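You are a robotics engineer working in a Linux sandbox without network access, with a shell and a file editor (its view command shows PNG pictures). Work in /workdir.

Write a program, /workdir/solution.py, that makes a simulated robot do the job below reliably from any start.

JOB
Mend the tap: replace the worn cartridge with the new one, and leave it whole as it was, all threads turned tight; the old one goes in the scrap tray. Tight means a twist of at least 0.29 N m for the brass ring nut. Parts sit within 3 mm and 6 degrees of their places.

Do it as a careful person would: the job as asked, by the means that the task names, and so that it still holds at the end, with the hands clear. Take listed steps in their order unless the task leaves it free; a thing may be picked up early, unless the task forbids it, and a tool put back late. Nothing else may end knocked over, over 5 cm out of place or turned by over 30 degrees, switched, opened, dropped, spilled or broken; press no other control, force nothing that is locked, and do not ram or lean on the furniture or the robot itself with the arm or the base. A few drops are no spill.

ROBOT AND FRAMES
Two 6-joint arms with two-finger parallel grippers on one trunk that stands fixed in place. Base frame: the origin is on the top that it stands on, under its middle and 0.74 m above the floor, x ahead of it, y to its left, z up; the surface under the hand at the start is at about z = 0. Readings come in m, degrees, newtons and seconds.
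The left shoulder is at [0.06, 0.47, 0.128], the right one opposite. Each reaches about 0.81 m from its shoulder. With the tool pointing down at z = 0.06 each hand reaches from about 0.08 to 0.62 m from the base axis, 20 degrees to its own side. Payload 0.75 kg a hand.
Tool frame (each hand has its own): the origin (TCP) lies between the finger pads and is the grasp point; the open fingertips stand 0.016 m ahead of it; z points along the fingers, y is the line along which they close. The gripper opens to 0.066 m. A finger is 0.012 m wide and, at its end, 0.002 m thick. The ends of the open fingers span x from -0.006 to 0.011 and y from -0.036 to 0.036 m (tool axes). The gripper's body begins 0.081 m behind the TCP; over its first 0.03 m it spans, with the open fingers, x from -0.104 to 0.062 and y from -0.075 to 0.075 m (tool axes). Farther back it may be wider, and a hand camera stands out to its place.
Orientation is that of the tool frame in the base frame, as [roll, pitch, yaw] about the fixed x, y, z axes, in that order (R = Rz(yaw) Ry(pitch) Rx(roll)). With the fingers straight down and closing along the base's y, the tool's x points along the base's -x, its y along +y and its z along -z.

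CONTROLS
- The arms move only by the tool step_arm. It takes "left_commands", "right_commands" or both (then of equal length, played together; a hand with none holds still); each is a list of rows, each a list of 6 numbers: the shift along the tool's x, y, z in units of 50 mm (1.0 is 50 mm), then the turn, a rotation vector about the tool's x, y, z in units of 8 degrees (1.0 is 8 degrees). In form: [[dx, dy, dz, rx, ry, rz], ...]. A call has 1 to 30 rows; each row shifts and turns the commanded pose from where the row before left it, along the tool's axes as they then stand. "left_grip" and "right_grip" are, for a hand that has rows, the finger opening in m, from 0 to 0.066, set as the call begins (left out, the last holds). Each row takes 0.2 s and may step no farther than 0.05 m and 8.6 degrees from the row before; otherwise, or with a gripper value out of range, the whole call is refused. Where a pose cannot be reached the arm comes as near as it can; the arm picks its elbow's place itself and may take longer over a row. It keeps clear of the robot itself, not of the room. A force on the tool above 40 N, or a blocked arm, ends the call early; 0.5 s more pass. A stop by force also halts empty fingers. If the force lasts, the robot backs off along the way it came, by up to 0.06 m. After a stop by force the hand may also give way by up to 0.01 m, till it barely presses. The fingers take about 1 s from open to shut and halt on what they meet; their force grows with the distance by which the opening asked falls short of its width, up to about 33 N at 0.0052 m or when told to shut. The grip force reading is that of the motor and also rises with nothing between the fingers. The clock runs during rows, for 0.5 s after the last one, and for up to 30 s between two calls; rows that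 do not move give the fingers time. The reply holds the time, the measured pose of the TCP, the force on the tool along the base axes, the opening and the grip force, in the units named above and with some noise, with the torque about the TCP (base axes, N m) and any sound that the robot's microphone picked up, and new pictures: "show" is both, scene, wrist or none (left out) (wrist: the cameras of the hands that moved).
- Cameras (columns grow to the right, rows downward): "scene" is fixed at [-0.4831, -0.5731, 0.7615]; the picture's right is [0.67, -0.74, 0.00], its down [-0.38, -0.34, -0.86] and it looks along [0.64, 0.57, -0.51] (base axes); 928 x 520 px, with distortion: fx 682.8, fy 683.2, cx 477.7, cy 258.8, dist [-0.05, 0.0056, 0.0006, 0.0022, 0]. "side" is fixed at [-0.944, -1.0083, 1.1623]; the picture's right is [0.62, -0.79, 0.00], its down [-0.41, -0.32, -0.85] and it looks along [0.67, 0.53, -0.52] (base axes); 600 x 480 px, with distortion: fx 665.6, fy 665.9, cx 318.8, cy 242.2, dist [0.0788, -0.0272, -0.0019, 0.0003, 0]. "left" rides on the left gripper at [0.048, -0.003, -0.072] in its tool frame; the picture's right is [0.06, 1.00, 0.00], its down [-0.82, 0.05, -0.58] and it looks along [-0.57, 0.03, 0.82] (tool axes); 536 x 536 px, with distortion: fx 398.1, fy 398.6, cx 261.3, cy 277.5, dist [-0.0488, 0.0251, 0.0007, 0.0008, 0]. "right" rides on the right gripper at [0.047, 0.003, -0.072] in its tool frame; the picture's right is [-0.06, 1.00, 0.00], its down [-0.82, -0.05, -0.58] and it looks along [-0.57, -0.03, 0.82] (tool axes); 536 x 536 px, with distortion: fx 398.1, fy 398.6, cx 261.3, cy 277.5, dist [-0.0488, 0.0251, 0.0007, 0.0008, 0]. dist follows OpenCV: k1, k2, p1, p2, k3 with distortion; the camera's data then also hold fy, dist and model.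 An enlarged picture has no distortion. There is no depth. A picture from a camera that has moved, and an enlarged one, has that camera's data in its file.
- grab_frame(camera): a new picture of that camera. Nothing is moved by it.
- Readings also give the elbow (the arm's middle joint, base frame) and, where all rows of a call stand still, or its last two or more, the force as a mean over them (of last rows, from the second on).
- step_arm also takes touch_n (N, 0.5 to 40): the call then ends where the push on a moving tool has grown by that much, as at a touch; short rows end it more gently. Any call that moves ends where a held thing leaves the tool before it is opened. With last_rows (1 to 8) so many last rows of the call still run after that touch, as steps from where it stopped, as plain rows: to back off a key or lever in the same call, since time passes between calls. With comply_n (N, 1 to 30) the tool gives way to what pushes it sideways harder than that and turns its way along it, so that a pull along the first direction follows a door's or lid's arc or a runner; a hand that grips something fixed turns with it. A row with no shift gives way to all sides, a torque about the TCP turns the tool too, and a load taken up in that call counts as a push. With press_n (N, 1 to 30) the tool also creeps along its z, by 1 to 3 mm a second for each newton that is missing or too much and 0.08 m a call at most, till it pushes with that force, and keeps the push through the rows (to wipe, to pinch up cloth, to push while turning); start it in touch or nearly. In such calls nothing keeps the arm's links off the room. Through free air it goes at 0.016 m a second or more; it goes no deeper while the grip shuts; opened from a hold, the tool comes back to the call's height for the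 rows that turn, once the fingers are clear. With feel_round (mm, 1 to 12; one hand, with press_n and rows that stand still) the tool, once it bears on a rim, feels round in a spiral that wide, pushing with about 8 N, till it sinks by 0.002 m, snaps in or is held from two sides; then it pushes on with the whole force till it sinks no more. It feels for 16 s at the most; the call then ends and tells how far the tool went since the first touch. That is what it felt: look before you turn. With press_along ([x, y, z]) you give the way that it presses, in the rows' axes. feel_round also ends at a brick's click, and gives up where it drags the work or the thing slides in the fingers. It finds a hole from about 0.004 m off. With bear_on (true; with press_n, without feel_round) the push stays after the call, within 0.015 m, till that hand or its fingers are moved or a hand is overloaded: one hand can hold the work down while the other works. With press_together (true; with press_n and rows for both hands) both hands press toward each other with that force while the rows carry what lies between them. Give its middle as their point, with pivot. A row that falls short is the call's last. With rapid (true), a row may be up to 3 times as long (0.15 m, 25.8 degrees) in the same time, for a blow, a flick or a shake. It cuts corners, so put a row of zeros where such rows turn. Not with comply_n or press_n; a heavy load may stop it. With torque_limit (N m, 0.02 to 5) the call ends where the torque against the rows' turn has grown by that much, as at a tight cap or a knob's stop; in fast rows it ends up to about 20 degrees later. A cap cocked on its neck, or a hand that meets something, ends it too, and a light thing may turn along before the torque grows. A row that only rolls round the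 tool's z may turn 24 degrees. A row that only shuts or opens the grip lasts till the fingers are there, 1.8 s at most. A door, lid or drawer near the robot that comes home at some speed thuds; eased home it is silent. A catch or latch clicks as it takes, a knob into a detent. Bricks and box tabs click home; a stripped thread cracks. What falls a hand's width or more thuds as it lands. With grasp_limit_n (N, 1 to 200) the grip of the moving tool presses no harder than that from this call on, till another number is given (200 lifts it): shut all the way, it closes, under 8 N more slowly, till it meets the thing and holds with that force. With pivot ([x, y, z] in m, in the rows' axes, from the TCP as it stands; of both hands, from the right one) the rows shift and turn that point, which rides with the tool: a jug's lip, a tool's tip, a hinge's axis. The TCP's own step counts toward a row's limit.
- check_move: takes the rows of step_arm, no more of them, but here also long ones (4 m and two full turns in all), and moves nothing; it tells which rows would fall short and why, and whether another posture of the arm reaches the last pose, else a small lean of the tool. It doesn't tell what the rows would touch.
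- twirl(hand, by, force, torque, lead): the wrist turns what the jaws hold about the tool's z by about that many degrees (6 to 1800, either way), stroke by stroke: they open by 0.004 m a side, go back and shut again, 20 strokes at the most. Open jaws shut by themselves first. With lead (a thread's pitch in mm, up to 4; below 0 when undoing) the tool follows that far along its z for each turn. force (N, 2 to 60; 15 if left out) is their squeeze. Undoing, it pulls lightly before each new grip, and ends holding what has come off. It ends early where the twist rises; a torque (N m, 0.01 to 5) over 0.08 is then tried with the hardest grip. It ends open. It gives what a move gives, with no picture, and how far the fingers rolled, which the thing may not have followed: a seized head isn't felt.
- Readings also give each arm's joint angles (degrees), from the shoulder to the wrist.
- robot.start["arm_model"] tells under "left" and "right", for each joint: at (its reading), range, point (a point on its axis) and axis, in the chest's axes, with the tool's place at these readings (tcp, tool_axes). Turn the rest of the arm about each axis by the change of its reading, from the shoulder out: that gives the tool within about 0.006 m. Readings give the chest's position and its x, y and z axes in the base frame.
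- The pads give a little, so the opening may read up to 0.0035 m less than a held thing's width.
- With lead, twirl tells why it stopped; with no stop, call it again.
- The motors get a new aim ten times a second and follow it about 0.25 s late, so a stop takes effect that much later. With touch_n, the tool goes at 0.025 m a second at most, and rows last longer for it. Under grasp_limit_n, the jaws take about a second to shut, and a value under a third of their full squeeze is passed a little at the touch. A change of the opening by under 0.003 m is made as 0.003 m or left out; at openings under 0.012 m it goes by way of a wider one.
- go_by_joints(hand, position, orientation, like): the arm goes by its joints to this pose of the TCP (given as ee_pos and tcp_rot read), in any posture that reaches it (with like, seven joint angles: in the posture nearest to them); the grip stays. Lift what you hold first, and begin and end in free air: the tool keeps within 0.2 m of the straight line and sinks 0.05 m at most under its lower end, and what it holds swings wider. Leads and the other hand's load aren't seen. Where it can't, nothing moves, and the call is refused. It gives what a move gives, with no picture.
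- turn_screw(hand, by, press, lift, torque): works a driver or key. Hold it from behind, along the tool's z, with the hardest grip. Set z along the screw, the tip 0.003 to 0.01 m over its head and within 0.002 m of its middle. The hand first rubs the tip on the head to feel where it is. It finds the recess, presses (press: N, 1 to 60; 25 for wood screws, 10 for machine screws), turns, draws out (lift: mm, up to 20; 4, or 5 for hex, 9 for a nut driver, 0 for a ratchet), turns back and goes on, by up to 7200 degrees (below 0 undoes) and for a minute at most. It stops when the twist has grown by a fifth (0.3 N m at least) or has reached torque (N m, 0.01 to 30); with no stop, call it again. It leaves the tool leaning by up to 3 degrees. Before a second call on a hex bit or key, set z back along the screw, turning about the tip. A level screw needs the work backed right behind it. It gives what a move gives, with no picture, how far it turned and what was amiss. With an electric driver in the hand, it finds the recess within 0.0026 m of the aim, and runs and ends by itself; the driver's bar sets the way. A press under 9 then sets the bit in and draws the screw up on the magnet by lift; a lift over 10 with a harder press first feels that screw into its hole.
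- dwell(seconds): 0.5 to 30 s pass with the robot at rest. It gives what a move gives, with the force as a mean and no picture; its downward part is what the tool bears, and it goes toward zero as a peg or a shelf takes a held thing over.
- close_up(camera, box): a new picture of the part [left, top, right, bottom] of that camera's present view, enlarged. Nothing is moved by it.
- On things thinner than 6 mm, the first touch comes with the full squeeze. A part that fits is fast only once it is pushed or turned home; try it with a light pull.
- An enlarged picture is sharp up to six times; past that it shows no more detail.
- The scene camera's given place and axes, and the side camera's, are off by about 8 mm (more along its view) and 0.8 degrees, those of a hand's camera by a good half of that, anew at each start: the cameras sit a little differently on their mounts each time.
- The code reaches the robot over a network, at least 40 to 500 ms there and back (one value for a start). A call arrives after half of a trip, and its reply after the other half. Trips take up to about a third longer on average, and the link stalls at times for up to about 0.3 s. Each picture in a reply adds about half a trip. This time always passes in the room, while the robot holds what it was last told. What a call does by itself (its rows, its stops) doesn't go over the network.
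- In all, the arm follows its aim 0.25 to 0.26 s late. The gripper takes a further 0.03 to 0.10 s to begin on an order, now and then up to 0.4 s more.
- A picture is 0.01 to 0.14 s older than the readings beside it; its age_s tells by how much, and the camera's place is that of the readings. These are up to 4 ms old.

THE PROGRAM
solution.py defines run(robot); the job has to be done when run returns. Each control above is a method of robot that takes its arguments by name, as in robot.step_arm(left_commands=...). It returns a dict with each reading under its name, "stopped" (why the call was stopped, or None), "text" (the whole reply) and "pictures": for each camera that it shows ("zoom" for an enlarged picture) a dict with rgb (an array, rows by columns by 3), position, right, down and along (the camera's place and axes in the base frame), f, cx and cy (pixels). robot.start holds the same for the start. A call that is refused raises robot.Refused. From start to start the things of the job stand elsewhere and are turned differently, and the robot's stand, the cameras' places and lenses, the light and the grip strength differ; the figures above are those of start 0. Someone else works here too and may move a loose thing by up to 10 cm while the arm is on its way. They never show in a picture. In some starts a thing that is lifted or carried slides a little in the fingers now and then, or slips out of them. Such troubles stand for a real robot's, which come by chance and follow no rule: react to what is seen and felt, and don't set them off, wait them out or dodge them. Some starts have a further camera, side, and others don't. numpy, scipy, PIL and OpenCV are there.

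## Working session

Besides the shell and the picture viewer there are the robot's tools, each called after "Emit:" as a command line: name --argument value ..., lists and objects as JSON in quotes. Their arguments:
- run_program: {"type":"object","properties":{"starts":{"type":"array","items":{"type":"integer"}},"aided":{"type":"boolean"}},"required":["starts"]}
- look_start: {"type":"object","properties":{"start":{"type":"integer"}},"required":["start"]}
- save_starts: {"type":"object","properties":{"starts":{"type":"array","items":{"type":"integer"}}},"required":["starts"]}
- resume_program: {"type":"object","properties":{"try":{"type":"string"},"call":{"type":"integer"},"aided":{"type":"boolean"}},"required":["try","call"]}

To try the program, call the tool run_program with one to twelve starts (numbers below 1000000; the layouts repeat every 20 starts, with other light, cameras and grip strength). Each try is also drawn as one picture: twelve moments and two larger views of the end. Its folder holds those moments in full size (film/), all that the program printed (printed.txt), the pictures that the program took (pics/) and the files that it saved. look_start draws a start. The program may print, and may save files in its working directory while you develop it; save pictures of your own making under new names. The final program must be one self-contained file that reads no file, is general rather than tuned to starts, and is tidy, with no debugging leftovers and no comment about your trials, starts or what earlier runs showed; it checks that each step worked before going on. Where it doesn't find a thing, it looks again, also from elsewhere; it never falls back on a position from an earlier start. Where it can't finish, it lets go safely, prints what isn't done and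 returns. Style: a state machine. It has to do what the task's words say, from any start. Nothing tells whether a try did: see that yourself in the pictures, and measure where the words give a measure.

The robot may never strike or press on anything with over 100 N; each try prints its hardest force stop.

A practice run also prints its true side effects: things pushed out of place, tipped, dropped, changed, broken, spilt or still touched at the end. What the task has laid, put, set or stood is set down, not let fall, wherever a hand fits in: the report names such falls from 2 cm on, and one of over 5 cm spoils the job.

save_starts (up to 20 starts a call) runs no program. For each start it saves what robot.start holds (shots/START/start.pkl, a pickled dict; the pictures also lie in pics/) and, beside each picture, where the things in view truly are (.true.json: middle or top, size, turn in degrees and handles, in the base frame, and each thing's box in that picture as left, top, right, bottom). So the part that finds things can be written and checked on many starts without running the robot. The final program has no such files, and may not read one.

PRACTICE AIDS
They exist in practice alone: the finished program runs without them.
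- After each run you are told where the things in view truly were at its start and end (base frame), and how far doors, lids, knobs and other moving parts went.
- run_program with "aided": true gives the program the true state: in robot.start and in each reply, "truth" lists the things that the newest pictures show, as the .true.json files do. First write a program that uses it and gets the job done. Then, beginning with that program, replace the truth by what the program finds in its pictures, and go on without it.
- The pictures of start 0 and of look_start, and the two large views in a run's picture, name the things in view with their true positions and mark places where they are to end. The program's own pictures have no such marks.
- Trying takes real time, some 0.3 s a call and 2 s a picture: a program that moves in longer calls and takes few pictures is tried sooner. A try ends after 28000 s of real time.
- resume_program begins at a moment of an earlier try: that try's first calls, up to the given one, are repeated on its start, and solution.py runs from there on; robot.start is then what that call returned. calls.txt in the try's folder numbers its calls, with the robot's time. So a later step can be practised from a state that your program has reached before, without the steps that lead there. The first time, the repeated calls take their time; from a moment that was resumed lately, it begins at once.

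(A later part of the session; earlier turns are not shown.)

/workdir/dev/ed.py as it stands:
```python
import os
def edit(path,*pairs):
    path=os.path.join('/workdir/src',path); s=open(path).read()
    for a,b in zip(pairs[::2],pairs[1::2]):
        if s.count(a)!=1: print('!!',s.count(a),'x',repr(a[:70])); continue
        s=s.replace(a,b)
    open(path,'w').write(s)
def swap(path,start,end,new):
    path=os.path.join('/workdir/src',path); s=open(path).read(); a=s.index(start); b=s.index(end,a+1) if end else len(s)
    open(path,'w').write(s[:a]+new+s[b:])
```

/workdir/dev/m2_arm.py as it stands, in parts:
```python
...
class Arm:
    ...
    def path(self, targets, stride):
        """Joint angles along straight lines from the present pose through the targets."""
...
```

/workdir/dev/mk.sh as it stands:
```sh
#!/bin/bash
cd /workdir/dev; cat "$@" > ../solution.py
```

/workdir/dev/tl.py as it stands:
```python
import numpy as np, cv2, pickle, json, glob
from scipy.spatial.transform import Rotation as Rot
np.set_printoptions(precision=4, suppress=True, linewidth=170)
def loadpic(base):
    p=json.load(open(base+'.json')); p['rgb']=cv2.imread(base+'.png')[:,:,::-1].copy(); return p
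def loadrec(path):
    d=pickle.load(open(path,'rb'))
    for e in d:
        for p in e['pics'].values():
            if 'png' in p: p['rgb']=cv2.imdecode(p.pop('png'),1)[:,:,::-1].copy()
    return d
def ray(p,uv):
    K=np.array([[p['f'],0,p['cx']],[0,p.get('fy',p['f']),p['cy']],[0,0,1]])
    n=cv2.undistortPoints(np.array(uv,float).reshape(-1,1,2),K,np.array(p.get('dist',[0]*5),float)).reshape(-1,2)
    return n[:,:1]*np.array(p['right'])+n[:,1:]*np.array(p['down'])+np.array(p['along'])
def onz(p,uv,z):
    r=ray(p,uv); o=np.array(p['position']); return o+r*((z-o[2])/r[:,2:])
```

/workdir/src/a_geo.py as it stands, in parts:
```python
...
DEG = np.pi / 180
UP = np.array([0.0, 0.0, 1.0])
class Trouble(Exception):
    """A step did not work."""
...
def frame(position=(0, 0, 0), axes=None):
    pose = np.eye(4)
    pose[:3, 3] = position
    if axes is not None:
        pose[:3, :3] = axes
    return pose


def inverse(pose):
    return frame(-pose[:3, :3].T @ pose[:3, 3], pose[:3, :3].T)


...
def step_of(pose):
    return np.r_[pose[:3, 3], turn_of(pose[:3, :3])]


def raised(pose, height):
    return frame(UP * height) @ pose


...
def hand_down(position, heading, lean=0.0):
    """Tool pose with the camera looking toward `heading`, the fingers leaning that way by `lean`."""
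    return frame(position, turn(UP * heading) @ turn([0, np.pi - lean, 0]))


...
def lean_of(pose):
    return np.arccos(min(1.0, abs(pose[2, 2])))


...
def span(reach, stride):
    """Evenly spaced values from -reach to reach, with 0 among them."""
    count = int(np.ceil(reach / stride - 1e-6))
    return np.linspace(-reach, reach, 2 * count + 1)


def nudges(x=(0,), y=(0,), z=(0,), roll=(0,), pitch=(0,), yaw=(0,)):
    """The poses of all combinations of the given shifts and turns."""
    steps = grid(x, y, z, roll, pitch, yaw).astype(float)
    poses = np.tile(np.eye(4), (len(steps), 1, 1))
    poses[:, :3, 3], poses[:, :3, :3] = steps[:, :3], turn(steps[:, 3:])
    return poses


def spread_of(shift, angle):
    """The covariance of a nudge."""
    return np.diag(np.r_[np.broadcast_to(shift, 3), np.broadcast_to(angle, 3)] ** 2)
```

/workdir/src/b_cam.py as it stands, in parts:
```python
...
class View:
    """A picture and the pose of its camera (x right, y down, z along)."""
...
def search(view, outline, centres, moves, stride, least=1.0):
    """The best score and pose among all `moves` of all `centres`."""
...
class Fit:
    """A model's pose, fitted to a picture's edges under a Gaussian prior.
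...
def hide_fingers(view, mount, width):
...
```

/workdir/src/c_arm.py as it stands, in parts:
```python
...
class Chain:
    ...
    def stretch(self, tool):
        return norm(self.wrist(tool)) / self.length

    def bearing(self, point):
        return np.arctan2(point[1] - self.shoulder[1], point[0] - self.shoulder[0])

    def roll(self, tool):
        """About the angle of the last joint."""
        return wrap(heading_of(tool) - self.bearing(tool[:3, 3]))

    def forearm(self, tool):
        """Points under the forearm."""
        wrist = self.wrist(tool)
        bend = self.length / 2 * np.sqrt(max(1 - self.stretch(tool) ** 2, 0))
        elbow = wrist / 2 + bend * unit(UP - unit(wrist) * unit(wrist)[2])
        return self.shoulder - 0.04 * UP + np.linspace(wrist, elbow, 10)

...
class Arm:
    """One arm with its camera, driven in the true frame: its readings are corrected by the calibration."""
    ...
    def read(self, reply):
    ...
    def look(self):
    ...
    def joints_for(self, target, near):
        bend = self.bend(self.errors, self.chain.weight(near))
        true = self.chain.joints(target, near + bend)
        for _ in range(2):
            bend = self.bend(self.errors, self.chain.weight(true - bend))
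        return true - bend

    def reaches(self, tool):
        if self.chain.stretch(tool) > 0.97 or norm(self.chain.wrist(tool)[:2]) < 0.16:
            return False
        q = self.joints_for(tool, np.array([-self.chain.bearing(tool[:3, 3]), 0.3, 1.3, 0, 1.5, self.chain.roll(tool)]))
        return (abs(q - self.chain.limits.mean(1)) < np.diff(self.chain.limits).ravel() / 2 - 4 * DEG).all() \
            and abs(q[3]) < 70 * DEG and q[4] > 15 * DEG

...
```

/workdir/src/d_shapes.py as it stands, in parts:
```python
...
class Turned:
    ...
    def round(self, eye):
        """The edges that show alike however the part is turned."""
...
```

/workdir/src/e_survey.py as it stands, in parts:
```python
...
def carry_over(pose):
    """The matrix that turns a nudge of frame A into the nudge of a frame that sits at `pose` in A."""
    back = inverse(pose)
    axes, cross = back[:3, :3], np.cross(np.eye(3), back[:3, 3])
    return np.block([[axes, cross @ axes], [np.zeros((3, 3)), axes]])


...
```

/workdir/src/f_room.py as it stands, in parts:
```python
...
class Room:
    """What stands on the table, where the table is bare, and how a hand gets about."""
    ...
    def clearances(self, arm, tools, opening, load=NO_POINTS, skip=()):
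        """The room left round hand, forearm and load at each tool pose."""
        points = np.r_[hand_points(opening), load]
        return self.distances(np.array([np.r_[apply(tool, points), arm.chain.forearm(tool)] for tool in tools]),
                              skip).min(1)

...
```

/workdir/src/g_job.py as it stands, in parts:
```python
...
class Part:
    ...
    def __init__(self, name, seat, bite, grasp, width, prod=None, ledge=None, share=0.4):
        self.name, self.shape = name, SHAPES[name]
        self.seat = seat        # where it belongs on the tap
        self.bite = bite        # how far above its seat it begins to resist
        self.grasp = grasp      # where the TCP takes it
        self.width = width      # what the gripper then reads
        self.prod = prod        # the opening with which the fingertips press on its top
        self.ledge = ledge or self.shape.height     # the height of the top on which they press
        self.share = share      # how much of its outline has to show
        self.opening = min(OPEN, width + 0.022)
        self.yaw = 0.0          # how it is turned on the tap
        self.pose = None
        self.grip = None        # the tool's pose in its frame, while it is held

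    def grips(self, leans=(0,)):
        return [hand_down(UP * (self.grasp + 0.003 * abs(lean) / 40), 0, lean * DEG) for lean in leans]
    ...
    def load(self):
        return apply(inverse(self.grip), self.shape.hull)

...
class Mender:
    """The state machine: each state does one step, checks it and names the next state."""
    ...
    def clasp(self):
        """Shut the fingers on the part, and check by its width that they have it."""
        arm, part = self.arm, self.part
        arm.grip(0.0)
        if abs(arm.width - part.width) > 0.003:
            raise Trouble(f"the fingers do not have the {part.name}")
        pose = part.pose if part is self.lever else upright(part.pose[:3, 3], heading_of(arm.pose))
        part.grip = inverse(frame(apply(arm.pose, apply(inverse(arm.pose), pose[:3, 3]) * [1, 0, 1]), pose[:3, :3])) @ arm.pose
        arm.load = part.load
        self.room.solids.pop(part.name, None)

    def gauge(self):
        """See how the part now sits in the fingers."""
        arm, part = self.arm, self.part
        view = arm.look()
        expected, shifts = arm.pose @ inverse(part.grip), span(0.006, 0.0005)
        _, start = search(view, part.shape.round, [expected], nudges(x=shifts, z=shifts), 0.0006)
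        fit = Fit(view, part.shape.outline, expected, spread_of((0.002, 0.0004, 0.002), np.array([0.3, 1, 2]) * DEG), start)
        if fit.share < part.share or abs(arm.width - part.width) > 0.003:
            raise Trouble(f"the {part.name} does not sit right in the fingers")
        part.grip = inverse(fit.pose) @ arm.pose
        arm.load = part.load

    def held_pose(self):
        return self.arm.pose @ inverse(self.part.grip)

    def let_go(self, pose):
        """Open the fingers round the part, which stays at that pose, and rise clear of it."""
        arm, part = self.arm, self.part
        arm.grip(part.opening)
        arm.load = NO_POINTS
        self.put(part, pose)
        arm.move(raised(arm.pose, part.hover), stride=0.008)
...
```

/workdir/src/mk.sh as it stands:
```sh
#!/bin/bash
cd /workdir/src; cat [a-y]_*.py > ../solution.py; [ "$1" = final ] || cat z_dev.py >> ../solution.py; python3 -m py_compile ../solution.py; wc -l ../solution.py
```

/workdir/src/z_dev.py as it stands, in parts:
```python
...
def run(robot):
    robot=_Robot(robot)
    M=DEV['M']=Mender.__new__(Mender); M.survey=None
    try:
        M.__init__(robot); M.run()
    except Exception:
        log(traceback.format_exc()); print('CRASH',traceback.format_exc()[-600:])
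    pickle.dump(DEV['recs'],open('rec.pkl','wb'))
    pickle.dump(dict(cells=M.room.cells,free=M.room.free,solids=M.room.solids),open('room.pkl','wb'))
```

```bash
cd /workdir/runs; grep -E "sight|lever yaw|leaflet|find_tray" 021_start8/log.txt | cut -c1-230; tail -22 021_start8/log.txt | cut -c1-180; grep "^== " 021_start3/log.txt | awk '{printf "%s:%s ",$2,$3}'; echo; grep -h "lever yaw" 021*/log.txt | cut -c1-200; grep -hE "^== (pick_up|lay_down)|fit#" 021_start2/log.txt | tail -n +28 | cut -c1-150 | head -50
```

```text
  sight right (0, 0.21, 0.05) 0.4 [226.3  -3.9] -0.3
  sight right (-55, 0.16, 0.04) 1.6 [226.   -2.9] 1.1
  sight right (0, 0.15, 0.08) 1.4 [226.4   0.3] 1.0
  sight right (55, 0.16, 0.04) inf [226.4   0.3] 1.0
  sight right (0, 0.19, 0.17) 1.0 [225.8   0.8] 0.9
  sight right (0, 0.12, 0.26) 0.7 [225.8   0.7] 0.8
  sight right (0, 0.14, 0.03) 0.4 [225.6   1.3] 0.7
  sight right (110, 0.14, 0.02) inf [225.6   1.3] 0.7
  sight right (55, 0.125, 0) inf [225.6   1.3] 0.7
  sight right (-55, 0.125, 0) 1.3 [226.3   2.6] 0.7
  sight right (-110, 0.14, 0.02) 0.4 [225.7   3.3] 0.6
  sight right (0, 0.12, 0) 0.6 [225.8   4.2] 0.5
  sight left (0, 0.21, 0.05) 3.3 [222.6   4.5] 0.9
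  sight left (-55, 0.16, 0.04) 2.5 [223.3   5.1] 0.8
  sight left (0, 0.15, 0.08) 2.3 [226.9   3.3] 0.4
  sight left (55, 0.16, 0.04) 1.0 [227.3   3.1] 0.4
  sight left (0, 0.19, 0.17) 2.4 [225.9   3. ] 0.5
  sight left (0, 0.12, 0.26) 2.0 [226.    2.4] 0.5
  sight left (0, 0.14, 0.03) 0.4 [225.9   2.3] 0.5
    find_leaflet (array([515.9, 261.5]), -70, np.float64(0.57))
    find_tray (np.float64(1.0), array([ 350.5, -106. ]), 42)
  lever yaw 0.0 errors [array([-1.2, -1.5,  0.8,  1.8, -1.3,  1.2,  0.1, -0. ,  0.6]), array([-0.1,  0.9, -1.9,  0.6, -1.5,  0.2, -0. ,  0.3,  1.1])]
      step [  0.4  -0.5 189.2] tilt[-0.1 -0.1] hd74 load -1.1 F -2.9 w20.5
      step [  1.2  -1.  196.3] tilt[0.2 0. ] hd74 load -0.0 F -3.6 w20.5
    push to 193.5 (25,) left -2.8 [  1.2  -1.  196.3] tilt[0.2 0. ] hd74 F -3.6 held [  1.3  -1.  170.9] tilt[-0.1  0. ] hd74
      step [  0.4  -1.  196.5] tilt[0.  0.1] hd74 load 0.0 F -2.6 w20.5
      step [  0.5  -0.8 197.7] tilt[0.  0.1] hd74 load 0.0 F -3.2 w20.5
    fit#28 0.94 d[ 0.  -0.1  1.3 -0.  -0.6 -0. ] at [  0.4  -1.5 186.4] tilt[-0.1 -0.7] hd74 [([0.22, -0.001, 0.193], 0.185, -90.0, 0)]
== lay_down button t178 cpu18
    travel right [ -36.8 -121.6   48.9] tilt[-0.3  0.5] hd-76 t187
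    fit#29 1.00 d[ 0.4  0.1 -0.6 -0.  -0.5 -0. ] at [ -36.9 -121.8   24.2] tilt[-0.   0.5] hd-76 [([0.183, -0.125, 0.03], 0.022, 120.0, 1)]
    settle [ -37.4 -122.1   38.6] tilt[-0.3  0.9] hd-76 miss [-0.4 -0.2 -0.1]
      step [ -37.3 -121.5   36. ] tilt[-0.3  1.3] hd-75 load 0.0 F 2.1 w20.5
      step [ -37.1 -121.    32.5] tilt[-0.3  1.1] hd-75 load 0.0 F 1.4 w20.5
      step [ -37.2 -121.5   29.5] tilt[-0.4  1.3] hd-75 load 0.0 F 1.7 w20.5
      step [ -37.1 -121.9   26.4] tilt[-0.3  0.8] hd-75 load 0.0 F 3.4 w20.5
      step [ -36.8 -121.1   26.3] tilt[-0.2  1.4] hd-75 load 1.2 F 14.4 w20.4
    push to 4.7 (3,) left 21.6 [ -36.8 -121.1   26.3] tilt[-0.2  1.4] hd-75 F 14.4 held [ -36.8 -120.9    1.6] tilt[-0.2 -0.4] hd-76
    grip 42 -> 42.4 0.1
    fit#30 0.95 d[ 1.2 -0.1  0.2  0.1 -0.1 -0.1] at [ -36.9 -121.1    1.8] tilt[-0.1  0. ] hd-76 [([0.183, -0.125, 0.008], 0.0, 120.0, 0)]
== take_off lever t200 cpu19
TROUBLE take_off the hand cannot get at the lever on the tap t200
== recover lever t200 cpu19
== give_up lever t200 cpu19
look_round:t0 find_tap:t36 calibrate:t41 take_stock:t116 take_off:button lay_down:button take_off:lever lay_down:lever take_off:dome lay_down:dome take_off:white lay_down:white unscrew:ring lay_down:ring take_off:worn lay_down:worn pick_up:worn lay_down:worn pick_up:new lay_down:new pick_up:new put_on:new press_home:new pick_up:ring put_on:ring screw_on:ring tighten:ring pick_up:white put_on:white pick_up:dome put_on:dome pick_up:lever put_on:lever press_home:lever pick_up:button put_on:button press_home:button inspect:button 
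  lever yaw -0.5 errors [array([-0.8,  1.2, -2.1,  1.5,  2.6, -1.2, -0. ,  0.4,  0.4]), array([ 2.8,  1.6, -2.3, -7.5,  0.4,  1.3, -0. ,  0.4,  0.1])]
  lever yaw -1.0 errors [array([-0.8,  0.6, -1. ,  0.7,  1.4,  8.7, -0. ,  0.2, -0.3]), array([ 0.8,  0.9, -3.2, -1.5,  0.6, -0.5,  0. ,  0.6,  0.9])]
  lever yaw -1.0 errors [array([-1.1,  0.5, -1.4,  1.6,  0.9, -3.8, -0. ,  0.3, -0.1]), array([-0.1, -0.1, -0.7,  1.2, -1.2, -2.1,  0.1,  0.1,  2.1])]
  lever yaw -0.5 errors [array([ 0.1,  0.6, -0.6,  0.9,  1.1,  1.7, -0. ,  0.1, -0.1]), array([ 0.2,  0.2, -1.8, -1.4,  2. , -2.1, -0. ,  0.5, -0.2])]
  lever yaw -1.0 errors [array([-0.3,  0.6, -0.7,  2.2, -1. ,  0.7, -0. ,  0.1, -0.4]), array([-0.5, -0.7,  0.6,  0.1,  1. , -3.4,  0.1, -0.2,  0.4])]
  lever yaw -1.0 errors [array([-0.6,  0.6, -1.1,  4.5, -0.5,  1.8,  0. ,  0. ,  0.1]), array([ 1.7,  0.9, -1. , -7.2,  2. , -3. , -0. ,  0.3,  0.4])]
  lever yaw 0.0 errors [array([-1.2, -1.5,  0.8,  1.8, -1.3,  1.2,  0.1, -0. ,  0.6]), array([-0.1,  0.9, -1.9,  0.6, -1.5,  0.2, -0. ,  0.3,  1.1])]
    fit#23 0.92 d[-1.  -4.   3.6 -0.4  0.2  0.4] at [-1.  -4.   3.6] tilt[0.2 0.4] hd0 
    fit#24 0.96 d[-1.6  1.6  0.8  0.8  0.2  0.1] at [-1.6  1.6  0.8] tilt[ 0.2 -0.8] hd0 
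    fit#24 0.95 d[-1.6  1.6  0.8  0.8  0.2  0.1] at [-1.6  1.6  0.8] tilt[ 0.2 -0.8] hd0 
    fit#25 0.86 d[ 0.6 -2.2  2.3  0.  -0.1  0. ] at [ 0.6 -2.2  2.3] tilt[-0.1 -0. ] hd0 
    fit#25 0.86 d[ 0.6 -2.2  2.3  0.  -0.1  0. ] at [ 0.6 -2.2  2.3] tilt[-0.1 -0. ] hd0 
    fit#26 0.92 d[ 0.3  0.5  0.4 -0.2  0.   0.1] at [0.3 0.5 0.4] tilt[0.  0.2] hd0 
    fit#27 0.93 d[-0.1  0.2  0.7  0.2 -0.   0.2] at [-0.1  0.2  0.7] tilt[-0.  -0.2] hd0 
    fit#27 0.93 d[-0.1  0.2  0.7  0.2 -0.   0.2] at [-0.1  0.2  0.7] tilt[-0.  -0.2] hd0 
    fit#29 0.87 d[-0.8 -0.9 -1.5 -0.3  0.2 -0. ] at [ 125.6 -104.5   -1.5] tilt[0.2 0.3] hd-1 
    fit#31 1.00 d[-0.6  0.   1.1 -0.  -0.5  0. ] at [  0.7   0.1 181.3] tilt[-0.5  1.1] hd-61 [([0.271, 0.049, 0.189], 0.181, -90.0, 0)]
== lay_down button t194 cpu19
    fit#32 1.00 d[ 0.3 -0.  -0.2 -0.  -0.3  0. ] at [-58.7 110.5  22.9] tilt[-0.1 -0.2] hd90 [([0.21, 0.162, 0.029], 0.021, 60.0, 1)]
    fit#33 0.91 d[ 0.1 -0.3  0.7 -0.  -0.1  0. ] at [-56.6 113.9   1.8] tilt[-0.  -0.1] hd89 [([0.212, 0.165, 0.008], 0.0, 59.0, 0)]
    fit#34 0.61 d[ 0.1  0.1 -0.9  0.1 -0.2 -0.7] at [  0.3   0.6 170.6] tilt[-0.4 -0.3] hd-1 [([0.233, 0.05, 0.188], 0.171, -90.0, 0)]
== lay_down lever t264 cpu20
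    fit#35 0.62 d[ 0.1 -0.  -0.2 -0.  -0.3 -0.4] at [-88.5 174.2  22.1] tilt[-0.4  0.4] hd-31 [([0.148, 0.243, 0.039], 0.022, -119.0, 0)]
    fit#36 0.75 d[ 0.1 -0.3  1.1 -0.2 -0.2  0.1] at [-86.4 171.9   0.8] tilt[-0.1  0.3] hd-27 [([0.15, 0.24, 0.017], 0.0, -119.0, 0)]
    fit#37 0.79 d[ 0.3  0.2  0.2 -0.1  0.6 -0. ] at [  2.2  -1.6 166.8] tilt[ 0.2 -0.4] hd-61 [([0.271, 0.048, 0.186], 0.167, -90.0, 0)]
== lay_down dome t319 cpu20
    fit#38 0.86 d[ 0.2 -0.  -0.2 -0.  -0.1 -0.1] at [-19.4 222.6  23.4] tilt[ 0.5 -0.1] hd-105 [([0.248, 0.273, 0.041], 0.021, -135.0, 1)]
    fit#39 0.83 d[-0.1  0.1  1.1  0.   0.4  0.5] at [-17.2 221.5   2.1] tilt[-0.1 -0.4] hd-105 [([0.25, 0.272, 0.02], 0.0, -135.0, 0)]
    fit#40 0.63 d[ 0.7  0.1  0.1 -0.1  0.7 -0. ] at [  0.8  -0.2 167.2] tilt[ 0.6 -1.2] hd-61 [([0.27, 0.05, 0.172], 0.167, -90.0, 0)]
== lay_down white ring t372 cpu21
    fit#41 0.69 d[ 0.1 -0.  -0.2 -0.1 -0.1 -0.1] at [-148.   125.5   23.5] tilt[ 0.  -0.3] hd-121 [([0.121, 0.177, 0.028], 0.023, -150.0, 0)]
    fit#42 0.75 d[-0.6  0.1  0.4 -0.1  0.3 -0.1] at [-146.   123.4    0.9] tilt[-0.1 -0.3] hd-121 [([0.123, 0.175, 0.005], 0.0, -150.0, 0)]
    fit#43 0.61 d[ 0.4  0.1 -0.7 -0.   0.8 -0.1] at [  0.4  -0.4 165.6] tilt[0.5 0.2] hd45 [([0.269, 0.049, 0.177], 0.167, -75.0, 0)]
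== lay_down ring nut t565 cpu22
    fit#44 0.79 d[ 0.   0.   0.1  0.1 -0.1 -0.1] at [-224.5  165.1   22.8] tilt[-0.5 -0.3] hd-166 [([0.046, 0.216, 0.033], 0.023, 74.0, 0)]
    fit#45 0.77 d[-0.1  0.1  0.3 -0.1  0.   0.2] at [-226.9  164.5   -1. ] tilt[-0.  -0.1] hd-165 [([0.044, 0.216, 0.01], 0.0, 74.0, 0)]
    fit#46 0.76 d[ 2.1  0.  -0.8 -0.2 -1.2 -0.4] at [  0.1  -2.5 125.7] tilt[-0.6  1.2] hd-61 [([0.269, 0.049, 0.164], 0.126, -90.0, 1)]
== lay_down worn cartridge t641 cpu23
    fit#47 0.74 d[ 0.4  0.1 -0.6  0.1  0.   0.1] at [-160.6  -67.8   26.1] tilt[-0.4  0.3] hd-106 [([0.11, -0.017, 0.065], 0.028, -135.0, 1)]
    fit#48 0.80 d[ 0.4 -0.3  0.7 -0.1 -0.2  0.1] at [-159.7  -65.7   -1.3] tilt[0.1 0.2] hd-106 [([0.111, -0.016, 0.038], 0.0, -135.0, 0)]
== pick_up worn cartridge t665 cpu23
    fit#49 0.66 d[ 0.   0.1  4.7  0.1 -0.3 -0.2] at [-158.5  -60.9    2.7] tilt[-0.   0.3] hd-106 [([0.111, -0.016, 0.038], 0.0, -135.0, 0)]
    fit#50 0.71 d[ 0.4 -0.1 -0.3  0.1  0.3  0.1] at [-158.3  -59.8    2.5] tilt[-0.2 -0.3] hd-105 [([0.111, -0.016, 0.038], 0.0, -135.0, 0)]
    fit#51 0.61 d[ 2.2 -0.2 -1.1  0.1 -0.2 -0.1] at [-158.4  -58.6   27.5] tilt[ 0. -0.] hd74 [([0.111, -0.016, 0.064], 0.027, -135.0, 0)]
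== lay_down worn cartridge t705 cpu24
    fit#53 0.71 d[-0.   0.  -0.  -0.   0.  -0.1] at [-107.2 -198.    46.4] tilt[0.  0.1] hd74 [([0.161, -0.156, 0.081], 0.043, -135.0, 0)]
    fit#54 0.72 d[-0.6  0.1  0.1  0.1  0.1 -0.1] at [-107.2 -203.2    7.1] tilt[0.1 0.1] hd75 [([0.162, -0.16, 0.042], 0.004, -135.0, 0)]
== pick_up new cartridge t732 cpu24
    fit#55 0.73 d[-0.5 -1.  -0.2 -0.6  0.2 -0.2] at [ 126.1 -104.1   -0.2] tilt[0.2 0.6] hd-1 [([0.397, -0.054, 0.038], 0.0, -160.0, 0)]
    fit#56 0.75 d[-0.7 -1.1 -0.1 -0.2 -0.   0. ] at [ 126.4 -103.2   -0.3] tilt[-0.   0.2] hd-1 [([0.397, -0.054, 0.038], 0.0, -160.0, 0)]
    fit#57 0.68 d[ 1.7 -0.3 -1.3 -0.2  0.6 -0.3] at [ 125.5 -105.4   23.1] tilt[0.8 1.2] hd44 [([0.395, -0.057, 0.062], 0.025, -160.0, 1)]
== lay_down new cartridge t753 cpu25
    fit#58 0.71 d[ 0.1 -0.1 -0.2 -0.   0.  -0.1] at [-160.4  -64.6   27.1] tilt[-0.4 -0.4] hd74 [([0.109, -0.022, 0.063], 0.025, -130.0, 1)]
    fit#59 0.78 d[-0.5  0.   0.6 -0.1  0.3 -0.3] at [-159.   -68.2    2.2] tilt[-0.   0.3] hd74 [([0.11, -0.024, 0.038], 0.0, -130.0, 0)]
== pick_up new cartridge t777 cpu25
    fit#60 0.85 d[-0.6  0.2 -1.8 -0.1  0.5  0.1] at [-160.3  -74.1   -0.2] tilt[0.  0.5] hd75 [([0.11, -0.024, 0.038], 0.0, -130.0, 0)]
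    fit#61 0.81 d[ 0.   0.1 -0.8  0.1  0.4  0.1] at [-160.3  -74.1   -1. ] tilt[0.2 0.4] hd74 [([0.11, -0.024, 0.038], 0.0, -130.0, 0)]
```

```bash
cd /workdir; cat > /tmp/t.py <<'E'
import pickle
for f in ('a_geo','b_cam','c_arm','d_shapes','e_survey','f_room'): exec(open(f'/workdir/src/{f}.py').read())
np.set_printoptions(precision=3, suppress=True, linewidth=200)
st=pickle.load(open('/workdir/shots/8/start.pkl','rb'))
R=type('R',(),dict(start=st)); arms=[Arm(R,h) for h in ('left','right')]; room=Room(arms); room.solids=pickle.load(open('runs/021_start8/room.pkl','rb'))['solids']
for a in arms:
  print(a.hand,a.chain.limits.T/DEG)
  for hd in (0,70,126,180):
    t=hand_down([0.226,0.002,0.163],hd*DEG)
    q=a.joints_for(t, np.array([-a.chain.bearing(t[:3, 3]), 0.3, 1.3, 0, 1.5, a.chain.roll(t)]))
    print(hd,a.reaches(t),a.chain.stretch(raised(t,0.05)),q/DEG,{n:round(float(room.clearances(a,[t],0.066,skip=[m for m in room.solids if m!=n])[0]),3) for n in ('robot','leaflet')})
E
python3 /tmp/t.py
```

```text
left [[-175. -104.    2. -175. -105. -175.]
 [ 175.   70.  178.  175.  126.  175.]]
0 True 0.9444448373911446 [70.469 28.72  61.239  0.043 90.063 70.436] {'robot': 0.126, 'leaflet': 0.219}
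70 True 0.9444448373911446 [ 70.469  28.707  61.26    0.032  90.004 140.436] {'robot': 0.115, 'leaflet': 0.238}
126 True 0.9444448373911446 [  70.473   28.703   61.267   -0.009   89.992 -163.559] {'robot': 0.115, 'leaflet': 0.252}
180 True 0.9444448373911446 [  70.477   28.708   61.259   -0.04    90.022 -109.555] {'robot': 0.129, 'leaflet': 0.257}
right [[-175. -104.    2. -175. -105. -175.]
 [ 175.   70.  178.  175.  126.  175.]]
0 True 0.9502544213890517 [70.633 29.738 59.542  0.038 90.734 70.58 ] {'robot': 0.126, 'leaflet': 0.219}
70 True 0.9502544213890517 [70.645 29.736 59.547 -0.008 90.762  0.592] {'robot': 0.115, 'leaflet': 0.238}
126 False 0.9502544213890519 [ 70.65   29.718  59.576  -0.047  90.729 304.595] {'robot': 0.115, 'leaflet': 0.252}
180 False 0.9502544213890519 [ 70.645  29.699  59.607  -0.051  90.674 250.591] {'robot': 0.129, 'leaflet': 0.257}
```

```bash
cd /workdir/src && PYTHONPATH=/workdir/dev python3 - <<'E'
from ed import *
edit('c_arm.py','''        q = self.joints_for(tool, np.array([-self.chain.bearing(tool[:3, 3]), 0.3, 1.3, 0, 1.5, self.chain.roll(tool)]))
''','''        q = self.joints_for(tool, self.chain.posture(tool))
''','''    def forearm(self, tool):''','''    def posture(self, tool):
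        """Rough joint angles for the pose, with the elbow up."""
        sense = np.sign(self.axes[0, 2])
        return np.array([sense * self.bearing(tool[:3, 3]), 0.3, 1.3, 0, 1.5, -sense * self.roll(tool)])

    def forearm(self, tool):''')
swap('g_job.py','    def gauge(self):','    def held_pose(','''    def gauge(self):
        """See how the part now sits in the fingers: as it was taken, or slid and turned between the pads."""
        arm, part = self.arm, self.part
        view, tool = arm.look(), arm.pose
        fits = []
        for shift, swing, stride in ((0.003, 0, 0.0005), (0.012, 28 * DEG, 0.001)):
            shifts = span(shift, stride)
            turned = tool @ frame(UP * 0.008) @ nudges(pitch=span(swing, 3.5 * DEG)) @ frame(UP * -0.008)
            moves = part.taken @ nudges(x=shifts, z=shifts) @ inverse(part.taken)
            _, start = search(view, part.shape.round, turned @ inverse(part.taken), moves, stride + 0.0001)
            over = carry_over(inverse(part.taken))
            spread = over @ spread_of((0.002, 0.0004, 0.002), np.array([0.3, 1 + swing / DEG / 9, 2]) * DEG) @ over.T
            fits.append(Fit(view, part.shape.outline, start if swing else tool @ inverse(part.taken), spread, start))
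        slid = fits[1].share > fits[0].share + 0.04
        if fits[slid].share < part.share or abs(arm.width - part.width) > 0.003:
            raise Trouble(f"the {part.name} does not sit right in the fingers")
        part.grip = inverse(fits[slid].pose) @ tool
        part.taken = part.grip if slid else part.taken
        arm.load = part.load

''')
edit('g_job.py','''        arm.load = part.load
        self.room.solids.pop(part.name, None)''','''        part.taken, arm.load = part.grip, part.load
        self.room.solids.pop(part.name, None)''',
'''        self.grip = None        # the tool's pose in its frame, while it is held
''','''        self.grip = None        # the tool's pose in its frame, while it is held
        self.taken = None       # the same, as it was taken or last slid
''')
E
./mk.sh; python3 /tmp/t.py | tail -3; python3 - <<'E'
import pickle
R=pickle.load(open('/workdir/runs/021_start5/rec.pkl','rb'))
print([t for t in R[56]['truth'] if 'new' in t['name']])
E
```

```text
1810 ../solution.py
[{'name': 'new cartridge', 'centre': [0.27, 0.148, 0.169], 'size': [0.035, 0.035, 0.075], 'yaw': -53.0, 'tilt': 11, 'foot_top_z': [0.128, 0.209]}]Traceback (most recent call last):
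  File "/tmp/t.py", line 5, in <module>
    R=type('R',(),dict(start=st)); arms=[Arm(R,h) for h in ('left','right')]; room=Room(arms); room.solids=pickle.load(open('runs/021_start8/room.pkl','rb'))['solids']
                                                                                                                       ~~~~^^^^^^^^^^^^^^^^^^^^^^^^^^^^^^^^^
FileNotFoundError: [Errno 2] No such file or directory: 'runs/021_start8/room.pkl'
```

Emit:
run_program --starts '[5,8,9,10,11,12,13,14]' --aided true

```text
start 5: the program ran to its end; ended at 148 s after 82 calls; force stops 0; side effects: hk index is still touched; picture: runs/022_start5/film.png
truly, at the start (base frame, m): new cartridge middle [0.134, 0.126, 0.038], turned -129.0 degrees; chrome dome middle [0.27, 0.15, 0.12], turned -90.0 degrees; tap lever middle [0.233, 0.15, 0.157], turned -90.0 degrees; red index button middle [0.27, 0.15, 0.168], turned -90.0 degrees; scrap tray top [0.342, -0.087, 0.004], turned -85.0 degrees; tap leaflet middle [0.467, 0.474, 0.133], turned -96.0 degrees
truly, at the end (base frame, m): new cartridge middle [0.134, 0.126, 0.038], turned -129.0 degrees; chrome dome middle [0.27, 0.15, 0.12], turned -90.0 degrees; tap lever middle [0.233, 0.15, 0.157], turned -90.0 degrees; red index button middle [0.27, 0.15, 0.186], turned -90.0 degrees; scrap tray top [0.342, -0.087, 0.004], turned -85.0 degrees; scrap tray middle [0.342, -0.087, 0.015], turned -85.0 degrees; tap leaflet middle [0.467, 0.474, 0.133], turned -96.0 degrees
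CRASH  1806, in run
    M.__init__(robot); M.run()
                       ~~~~~^^
  File "solution.py", line 1154, in run
    state = getattr(self, state)()
  File "solution.py", line 1740, in g
    r=f(self,*a,**k)
  File "solution.py", line 1464, in take_off
    return self.lift_off(tool)
           ~~~~~~~~~~~~~^^^^^^
  File "solution.py", line 1470, in lift_off
    self.gauge()
    ~~~~~~~~~~^^
  File "solution.py", line 1418, in gauge
    if fits[slid].share < part.share or abs(arm.width - part.width) > 0.003:
       ~~~~^^^^^^
TypeError: list indices must be integers or slices, not numpy.bool

start 8: the program ran to its end; ended at 201 s after 90 calls; force stops 0; side effects: hk index is still touched; picture: runs/022_start8/film.png
truly, at the start (base frame, m): new cartridge middle [0.263, 0.129, 0.038], turned 179.0 degrees; chrome dome middle [0.22, 0.0, 0.12], turned -90.0 degrees; tap lever middle [0.183, 0.0, 0.157], turned -90.0 degrees; red index button middle [0.22, 0.0, 0.168], turned -90.0 degrees; scrap tray top [0.344, -0.109, 0.004], turned -138.0 degrees; scrap tray middle [0.344, -0.109, 0.015], turned -138.0 degrees; tap leaflet middle [0.512, 0.257, 0.133], turned -73.0 degrees
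truly, at the end (base frame, m): new cartridge middle [0.263, 0.129, 0.038], turned 179.0 degrees; chrome dome middle [0.22, 0.0, 0.12], turned -90.0 degrees; tap lever middle [0.183, 0.0, 0.157], turned -90.0 degrees; red index button middle [0.22, -0.001, 0.193], turned -89.0 degrees; scrap tray top [0.344, -0.109, 0.004], turned -138.0 degrees; scrap tray middle [0.344, -0.109, 0.015], turned -138.0 degrees; tap leaflet middle [0.512, 0.257, 0.133], turned -73.0 degrees
CRASH  1806, in run
    M.__init__(robot); M.run()
                       ~~~~~^^
  File "solution.py", line 1154, in run
    state = getattr(self, state)()
  File "solution.py", line 1740, in g
    r=f(self,*a,**k)
  File "solution.py", line 1464, in take_off
    return self.lift_off(tool)
           ~~~~~~~~~~~~~^^^^^^
  File "solution.py", line 1470, in lift_off
    self.gauge()
    ~~~~~~~~~~^^
  File "solution.py", line 1418, in gauge
    if fits[slid].share < part.share or abs(arm.width - part.width) > 0.003:
       ~~~~^^^^^^
TypeError: list indices must be integers or slices, not numpy.bool

start 9: the program ran to its end; ended at 157 s after 81 calls; force stops 0; side effects: hk index is still touched; picture: runs/022_start9/film.png
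truly, at the start (base frame, m): new cartridge middle [0.291, 0.032, 0.038], turned -125.0 degrees; chrome dome middle [0.27, 0.15, 0.12], turned -90.0 degrees; tap lever middle [0.233, 0.15, 0.157], turned -90.0 degrees; red index button middle [0.27, 0.15, 0.168], turned -90.0 degrees; scrap tray top [0.124, -0.134, 0.004], turned -78.0 degrees; tap leaflet middle [0.453, 0.411, 0.133], turned -89.0 degrees
truly, at the end (base frame, m): new cartridge middle [0.291, 0.032, 0.038], turned -125.0 degrees; chrome dome middle [0.27, 0.15, 0.12], turned -90.0 degrees; tap lever middle [0.233, 0.15, 0.157], turned -90.0 degrees; red index button middle [0.269, 0.15, 0.188], turned -90.0 degrees; scrap tray top [0.124, -0.134, 0.004], turned -78.0 degrees; tap leaflet middle [0.453, 0.411, 0.133], turned -89.0 degrees; scrap tray middle [0.124, -0.134, 0.015], turned -78.0 degrees
CRASH  1806, in run
    M.__init__(robot); M.run()
                       ~~~~~^^
  File "solution.py", line 1154, in run
    state = getattr(self, state)()
  File "solution.py", line 1740, in g
    r=f(self,*a,**k)
  File "solution.py", line 1464, in take_off
    return self.lift_off(tool)
           ~~~~~~~~~~~~~^^^^^^
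  File "solution.py", line 1470, in lift_off
    self.gauge()
    ~~~~~~~~~~^^
  File "solution.py", line 1418, in gauge
    if fits[slid].share < part.share or abs(arm.width - part.width) > 0.003:
       ~~~~^^^^^^
TypeError: list indices must be integers or slices, not numpy.bool

start 10: the program ran to its end; ended at 152 s after 86 calls; force stops 0; side effects: hk index is still touched; picture: runs/022_start10/film.png
truly, at the start (base frame, m): new cartridge middle [0.101, -0.023, 0.038], turned 1.0 degrees; chrome dome middle [0.07, 0.15, 0.12], turned -90.0 degrees; tap lever middle [0.033, 0.15, 0.157], turned -90.0 degrees; red index button middle [0.07, 0.15, 0.168], turned -90.0 degrees; scrap tray top [0.119, -0.186, 0.004], turned -54.0 degrees; tap leaflet middle [0.29, 0.335, 0.133], turned -101.0 degrees
truly, at the end (base frame, m): new cartridge middle [0.101, -0.023, 0.038], turned 1.0 degrees; chrome dome middle [0.07, 0.15, 0.12], turned -90.0 degrees; tap lever middle [0.033, 0.15, 0.157], turned -90.0 degrees; red index button middle [0.07, 0.15, 0.189], turned -90.0 degrees; scrap tray top [0.119, -0.186, 0.004], turned -54.0 degrees; tap leaflet middle [0.29, 0.335, 0.133], turned -101.0 degrees; scrap tray middle [0.119, -0.186, 0.015], turned -54.0 degrees
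CRASH  1806, in run
    M.__init__(robot); M.run()
                       ~~~~~^^
  File "solution.py", line 1154, in run
    state = getattr(self, state)()
  File "solution.py", line 1740, in g
    r=f(self,*a,**k)
  File "solution.py", line 1464, in take_off
    return self.lift_off(tool)
           ~~~~~~~~~~~~~^^^^^^
  File "solution.py", line 1470, in lift_off
    self.gauge()
    ~~~~~~~~~~^^
  File "solution.py", line 1418, in gauge
    if fits[slid].share < part.share or abs(arm.width - part.width) > 0.003:
       ~~~~^^^^^^
TypeError: list indices must be integers or slices, not numpy.bool

start 11: the program ran to its end; ended at 151 s after 84 calls; force stops 0; side effects: hk index is still touched; picture: runs/022_start11/film.png
truly, at the start (base frame, m): new cartridge middle [0.224, -0.025, 0.038], turned -37.0 degrees; chrome dome middle [0.27, 0.15, 0.12], turned -90.0 degrees; tap lever middle [0.233, 0.15, 0.157], turned -90.0 degrees; red index button middle [0.27, 0.15, 0.168], turned -90.0 degrees; scrap tray top [0.183, -0.152, 0.004], turned -78.0 degrees; tap leaflet middle [0.482, 0.494, 0.133], turned -78.0 degrees
truly, at the end (base frame, m): new cartridge middle [0.224, -0.025, 0.038], turned -37.0 degrees; chrome dome middle [0.27, 0.15, 0.12], turned -90.0 degrees; tap lever middle [0.233, 0.15, 0.157], turned -90.0 degrees; red index button middle [0.27, 0.151, 0.19], turned -90.0 degrees; scrap tray top [0.183, -0.152, 0.004], turned -78.0 degrees; scrap tray middle [0.183, -0.152, 0.015], turned -78.0 degrees; tap leaflet middle [0.482, 0.494, 0.133], turned -78.0 degrees
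CRASH  1806, in run
    M.__init__(robot); M.run()
                       ~~~~~^^
  File "solution.py", line 1154, in run
    state = getattr(self, state)()
  File "solution.py", line 1740, in g
    r=f(self,*a,**k)
  File "solution.py", line 1464, in take_off
    return self.lift_off(tool)
           ~~~~~~~~~~~~~^^^^^^
  File "solution.py", line 1470, in lift_off
    self.gauge()
    ~~~~~~~~~~^^
  File "solution.py", line 1418, in gauge
    if fits[slid].share < part.share or abs(arm.width - part.width) > 0.003:
       ~~~~^^^^^^
TypeError: list indices must be integers or slices, not numpy.bool

start 12: the program ran to its end; ended at 160 s after 82 calls; force stops 0; side effects: hk index is still touched; picture: runs/022_start12/film.png
truly, at the start (base frame, m): new cartridge middle [0.398, 0.043, 0.038], turned -171.0 degrees; chrome dome middle [0.27, 0.15, 0.12], turned -90.0 degrees; tap lever middle [0.233, 0.15, 0.157], turned -90.0 degrees; red index button middle [0.27, 0.15, 0.168], turned -90.0 degrees; tap leaflet middle [0.534, 0.315, 0.133], turned -85.0 degrees
truly, at the end (base frame, m): new cartridge middle [0.398, 0.043, 0.038], turned -171.0 degrees; chrome dome middle [0.27, 0.15, 0.12], turned -90.0 degrees; tap lever middle [0.233, 0.15, 0.157], turned -90.0 degrees; red index button middle [0.27, 0.15, 0.189], turned -90.0 degrees; tap leaflet middle [0.534, 0.315, 0.133], turned -85.0 degrees; scrap tray middle [0.12, -0.144, 0.015], turned -63.0 degrees
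CRASH  1806, in run
    M.__init__(robot); M.run()
                       ~~~~~^^
  File "solution.py", line 1154, in run
    state = getattr(self, state)()
  File "solution.py", line 1740, in g
    r=f(self,*a,**k)
  File "solution.py", line 1464, in take_off
    return self.lift_off(tool)
           ~~~~~~~~~~~~~^^^^^^
  File "solution.py", line 1470, in lift_off
    self.gauge()
    ~~~~~~~~~~^^
  File "solution.py", line 1418, in gauge
    if fits[slid].share < part.share or abs(arm.width - part.width) > 0.003:
       ~~~~^^^^^^
TypeError: list indices must be integers or slices, not numpy.bool

start 13: the program ran to its end; ended at 209 s after 91 calls; force stops 0; side effects: hk index is still touched; picture: runs/022_start13/film.png
truly, at the start (base frame, m): new cartridge middle [0.3, -0.07, 0.038], turned -101.0 degrees; chrome dome middle [0.27, 0.05, 0.12], turned -90.0 degrees; tap lever middle [0.233, 0.05, 0.157], turned -90.0 degrees; red index button middle [0.27, 0.05, 0.168], turned -90.0 degrees; scrap tray top [0.16, -0.138, 0.004], turned -111.0 degrees; scrap tray middle [0.16, -0.138, 0.015], turned -111.0 degrees; tap leaflet middle [0.542, 0.185, 0.133], turned -94.0 degrees
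truly, at the end (base frame, m): new cartridge middle [0.3, -0.07, 0.038], turned -101.0 degrees; chrome dome middle [0.27, 0.05, 0.12], turned -90.0 degrees; tap lever middle [0.233, 0.05, 0.157], turned -90.0 degrees; red index button middle [0.271, 0.05, 0.188], turned -90.0 degrees; scrap tray top [0.16, -0.138, 0.004], turned -111.0 degrees; scrap tray middle [0.16, -0.138, 0.015], turned -111.0 degrees; tap leaflet middle [0.542, 0.185, 0.133], turned -94.0 degrees
CRASH  1806, in run
    M.__init__(robot); M.run()
                       ~~~~~^^
  File "solution.py", line 1154, in run
    state = getattr(self, state)()
  File "solution.py", line 1740, in g
    r=f(self,*a,**k)
  File "solution.py", line 1464, in take_off
    return self.lift_off(tool)
           ~~~~~~~~~~~~~^^^^^^
  File "solution.py", line 1470, in lift_off
    self.gauge()
    ~~~~~~~~~~^^
  File "solution.py", line 1418, in gauge
    if fits[slid].share < part.share or abs(arm.width - part.width) > 0.003:
       ~~~~^^^^^^
TypeError: list indices must be integers or slices, not numpy.bool

start 14: the program ran to its end; ended at 176 s after 85 calls; force stops 0; side effects: hk index is still touched; picture: runs/022_start14/film.png
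truly, at the start (base frame, m): new cartridge middle [0.201, -0.043, 0.038], turned -43.0 degrees; chrome dome middle [0.22, 0.1, 0.12], turned -90.0 degrees; tap lever middle [0.183, 0.1, 0.157], turned -90.0 degrees; red index button middle [0.22, 0.1, 0.168], turned -90.0 degrees; scrap tray top [0.061, -0.153, 0.004], turned -60.0 degrees; tap leaflet middle [0.429, 0.383, 0.133], turned -89.0 degrees; scrap tray middle [0.061, -0.153, 0.015], turned -60.0 degrees
truly, at the end (base frame, m): new cartridge middle [0.201, -0.043, 0.038], turned -43.0 degrees; chrome dome middle [0.22, 0.1, 0.12], turned -90.0 degrees; tap lever middle [0.183, 0.1, 0.157], turned -90.0 degrees; red index button middle [0.218, 0.101, 0.188], turned -90.0 degrees; scrap tray top [0.061, -0.153, 0.004], turned -60.0 degrees; scrap tray middle [0.061, -0.153, 0.015], turned -60.0 degrees; tap leaflet middle [0.429, 0.383, 0.133], turned -89.0 degrees
CRASH  1806, in run
    M.__init__(robot); M.run()
                       ~~~~~^^
  File "solution.py", line 1154, in run
    state = getattr(self, state)()
  File "solution.py", line 1740, in g
    r=f(self,*a,**k)
  File "solution.py", line 1464, in take_off
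    return self.lift_off(tool)
           ~~~~~~~~~~~~~^^^^^^
  File "solution.py", line 1470, in lift_off
    self.gauge()
    ~~~~~~~~~~^^
  File "solution.py", line 1418, in gauge
    if fits[slid].share < part.share or abs(arm.width - part.width) > 0.003:
       ~~~~^^^^^^
TypeError: list indices must be integers or slices, not numpy.bool
```

```bash
cd /workdir/src && PYTHONPATH=/workdir/dev python3 - <<'E'
from ed import *
edit('g_job.py','slid = fits[1].share > fits[0].share + 0.04','slid = bool(fits[1].share > fits[0].share + 0.04)')
edit('z_dev.py',"traceback.format_exc()[-600:]","traceback.format_exc()[-150:]")
E
./mk.sh; cd ..; rm -rf runs/022*; python3 /tmp/t.py | tail -2; cat > dev/tg.py <<'E'
# offline gauge over recorded runs
import sys,glob,time
sys.path.insert(0,'/workdir/dev')
from tl import loadrec
for f in sorted(glob.glob('/workdir/src/[a-y]_*.py')): exec(open(f).read())
np.set_printoptions(precision=1, suppress=True, linewidth=200)
TN={'worn cartridge':'worn cartridge','new cartridge':'new cartridge','ring nut':'brass ring nut','white ring':'white','dome':'chrome dome','lever':'tap lever','button':'red index button'}
def V(e):
    v=View(e['pics']['p']); v.pose=e['tool']@e['mount']; hide_fingers(v,e['mount'],e['width']); return v
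for run in sys.argv[1:]:
    st=__import__('pickle').load(open('/workdir/shots/0/start.pkl','rb')); M=Mender(type('R',(),dict(start=st)))
    parts={p.name:p for p in M.build+[M.old]}
    for e in loadrec(glob.glob(f'/workdir/runs/{run}*/rec.pkl')[0]):
        if e['grip'] is None or e['part'] is None or not e.get('fits'): continue
        p=M.part=parts[e['part']]; p.grip=p.taken=e['grip']; M.arm=type('A',(),dict(look=lambda:V(e),pose=e['tool'],width=e['width']))
        F=[]; o=Fit.__init__
        def g(s,*a,**k): o(s,*a,**k); F.append(s)
        Fit.__init__=g; t=time.time()
        try: M.gauge(); r='slid' if p.taken is not e['grip'] else ''
        except Trouble: r='TROUBLE'
        Fit.__init__=o
        T=[t for t in e['truth'] if TN[p.name] in t['name'] and 'centre' in t]
        print(e['n'],p.name[:8],r,*['| %.2f %s tilt %.1f'%(f.share,step_of(e['grip']@inverse(e['tool'])@f.pose)*[1e3,1e3,1e3,57,57,57],lean_of(f.pose)/DEG) for f in F],'true',T and T[0]['tilt'],'%.1fs'%(time.time()-t))
E
python3 dev/tg.py 021_start5
```

```text
1810 ../solution.py
126 True 0.9502544213890519 [ 70.65   29.718  59.576  -0.047  90.729 304.595] {'robot': 0.115, 'leaflet': 0.252}
180 True 0.9502544213890519 [ 70.645  29.699  59.607  -0.051  90.674 250.591] {'robot': 0.129, 'leaflet': 0.257}
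30 button  | 0.97 [-0.4 -0.3  1.2 -0.  -0.7 -0.2] tilt 0.4 | 0.97 [ 1.3 -0.2  0.6 -0.  -7.9 -0. ] tilt 7.6 true 0 0.1s
31 button  | 1.00 [ 0.3  0.1 -0.4  0.  -0.5 -0.1] tilt 0.7 | 0.87 [  3.8   0.    0.5   0.1 -20.5   0.1] tilt 20.7 true 1 0.1s
33 lever slid | 0.70 [-0.9  0.1 -1.   0.1  0.3 -0.7] tilt 0.6 | 0.80 [-0.4  0.1 -0.8 -0.  -0.5  1. ] tilt 0.5 true 0 0.2s
34 lever slid | 0.67 [ 0.2 -0.   0.1 -0.  -0.2  0.9] tilt 0.6 | 0.73 [ 0.3 -0.   0.1 -0.  -0.4  1.2] tilt 0.8 true 1 0.2s
36 dome  | 0.88 [0.3 0.1 0.2 0.  0.4 0.1] tilt 0.5 | 0.88 [0.2 0.1 0.2 0.  0.5 0.1] tilt 0.6 true 0 0.2s
37 dome  | 0.97 [-0.  -0.  -0.  -0.1  0.  -0.2] tilt 0.6 | 0.97 [-0.  -0.  -0.  -0.1  0.  -0.2] tilt 0.6 true 1 0.2s
39 white ri  | 0.70 [ 0.1 -0.   0.3 -0.1  0.5 -0.3] tilt 0.6 | 0.71 [ 0.2  0.   0.2 -0.   0.4 -0.2] tilt 0.5 true 0 0.2s
40 white ri  | 0.48 [ 1.4  0.2 -1.7  0.1  0.3  0.2] tilt 0.7 | 0.41 [ 4.9  0.4 -6.4 -0.  -5.9 -0.1] tilt 5.6 true 0 0.2s
42 ring nut  | 0.68 [ 0.7 -0.  -0.4 -0.1  0.3 -0. ] tilt 0.4 | 0.21 [  9.9  -0.   -6.9   0.  -15.    0. ] tilt 15.0 true 0 0.1s
43 ring nut  | 0.81 [ 0.  -0.  -0.1 -0.1 -0.   0.1] tilt 0.2 | 0.30 [ 11.1  -0.1  -8.    0.  -16.   -0. ] tilt 15.9 true 0 0.1s
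45 worn car  | 0.72 [ 1.  -0.  -0.3 -0.  -0.3  0.1] tilt 0.4 | 0.60 [-2.8  0.1 -0.   0.1  2.4  0.1] tilt 2.3 true 0 0.1s
46 worn car  | 0.78 [ 0.2  0.2 -0.2  0.1 -0.   0.3] tilt 0.3 | 0.78 [ 0.2  0.2 -0.2  0.1 -0.   0.3] tilt 0.3 true 1 0.1s
50 worn car  | 0.66 [ 2.  -0.1 -1.3 -0.  -0.6  0. ] tilt 0.2 | 0.66 [ 2.5  0.2 -3.1  0.   0.3 -0.1] tilt 0.6 true 0 0.2s
52 worn car  | 0.63 [ 0.  -0.   0.2  0.  -0.1 -0. ] tilt 0.5 | 0.61 [ 0.  -0.   0.2  0.  -0.1 -0. ] tilt 0.5 true 0 0.2s
56 new cart slid | 0.38 [ 1.1  0.4 -2.6  0.2  0.5  0.1] tilt 0.7 | 0.58 [ 2.6  0.1 -0.5 -0.  -3.2 -0. ] tilt 3.1 true 3 0.2s
57 new cart slid | 0.31 [-2.1  0.2 -2.3  0.1 -0.8  0.2] tilt 1.1 | 0.62 [  6.6  -0.    3.    0.2 -10.9  -0.2] tilt 11.2 true 11 0.2s
```

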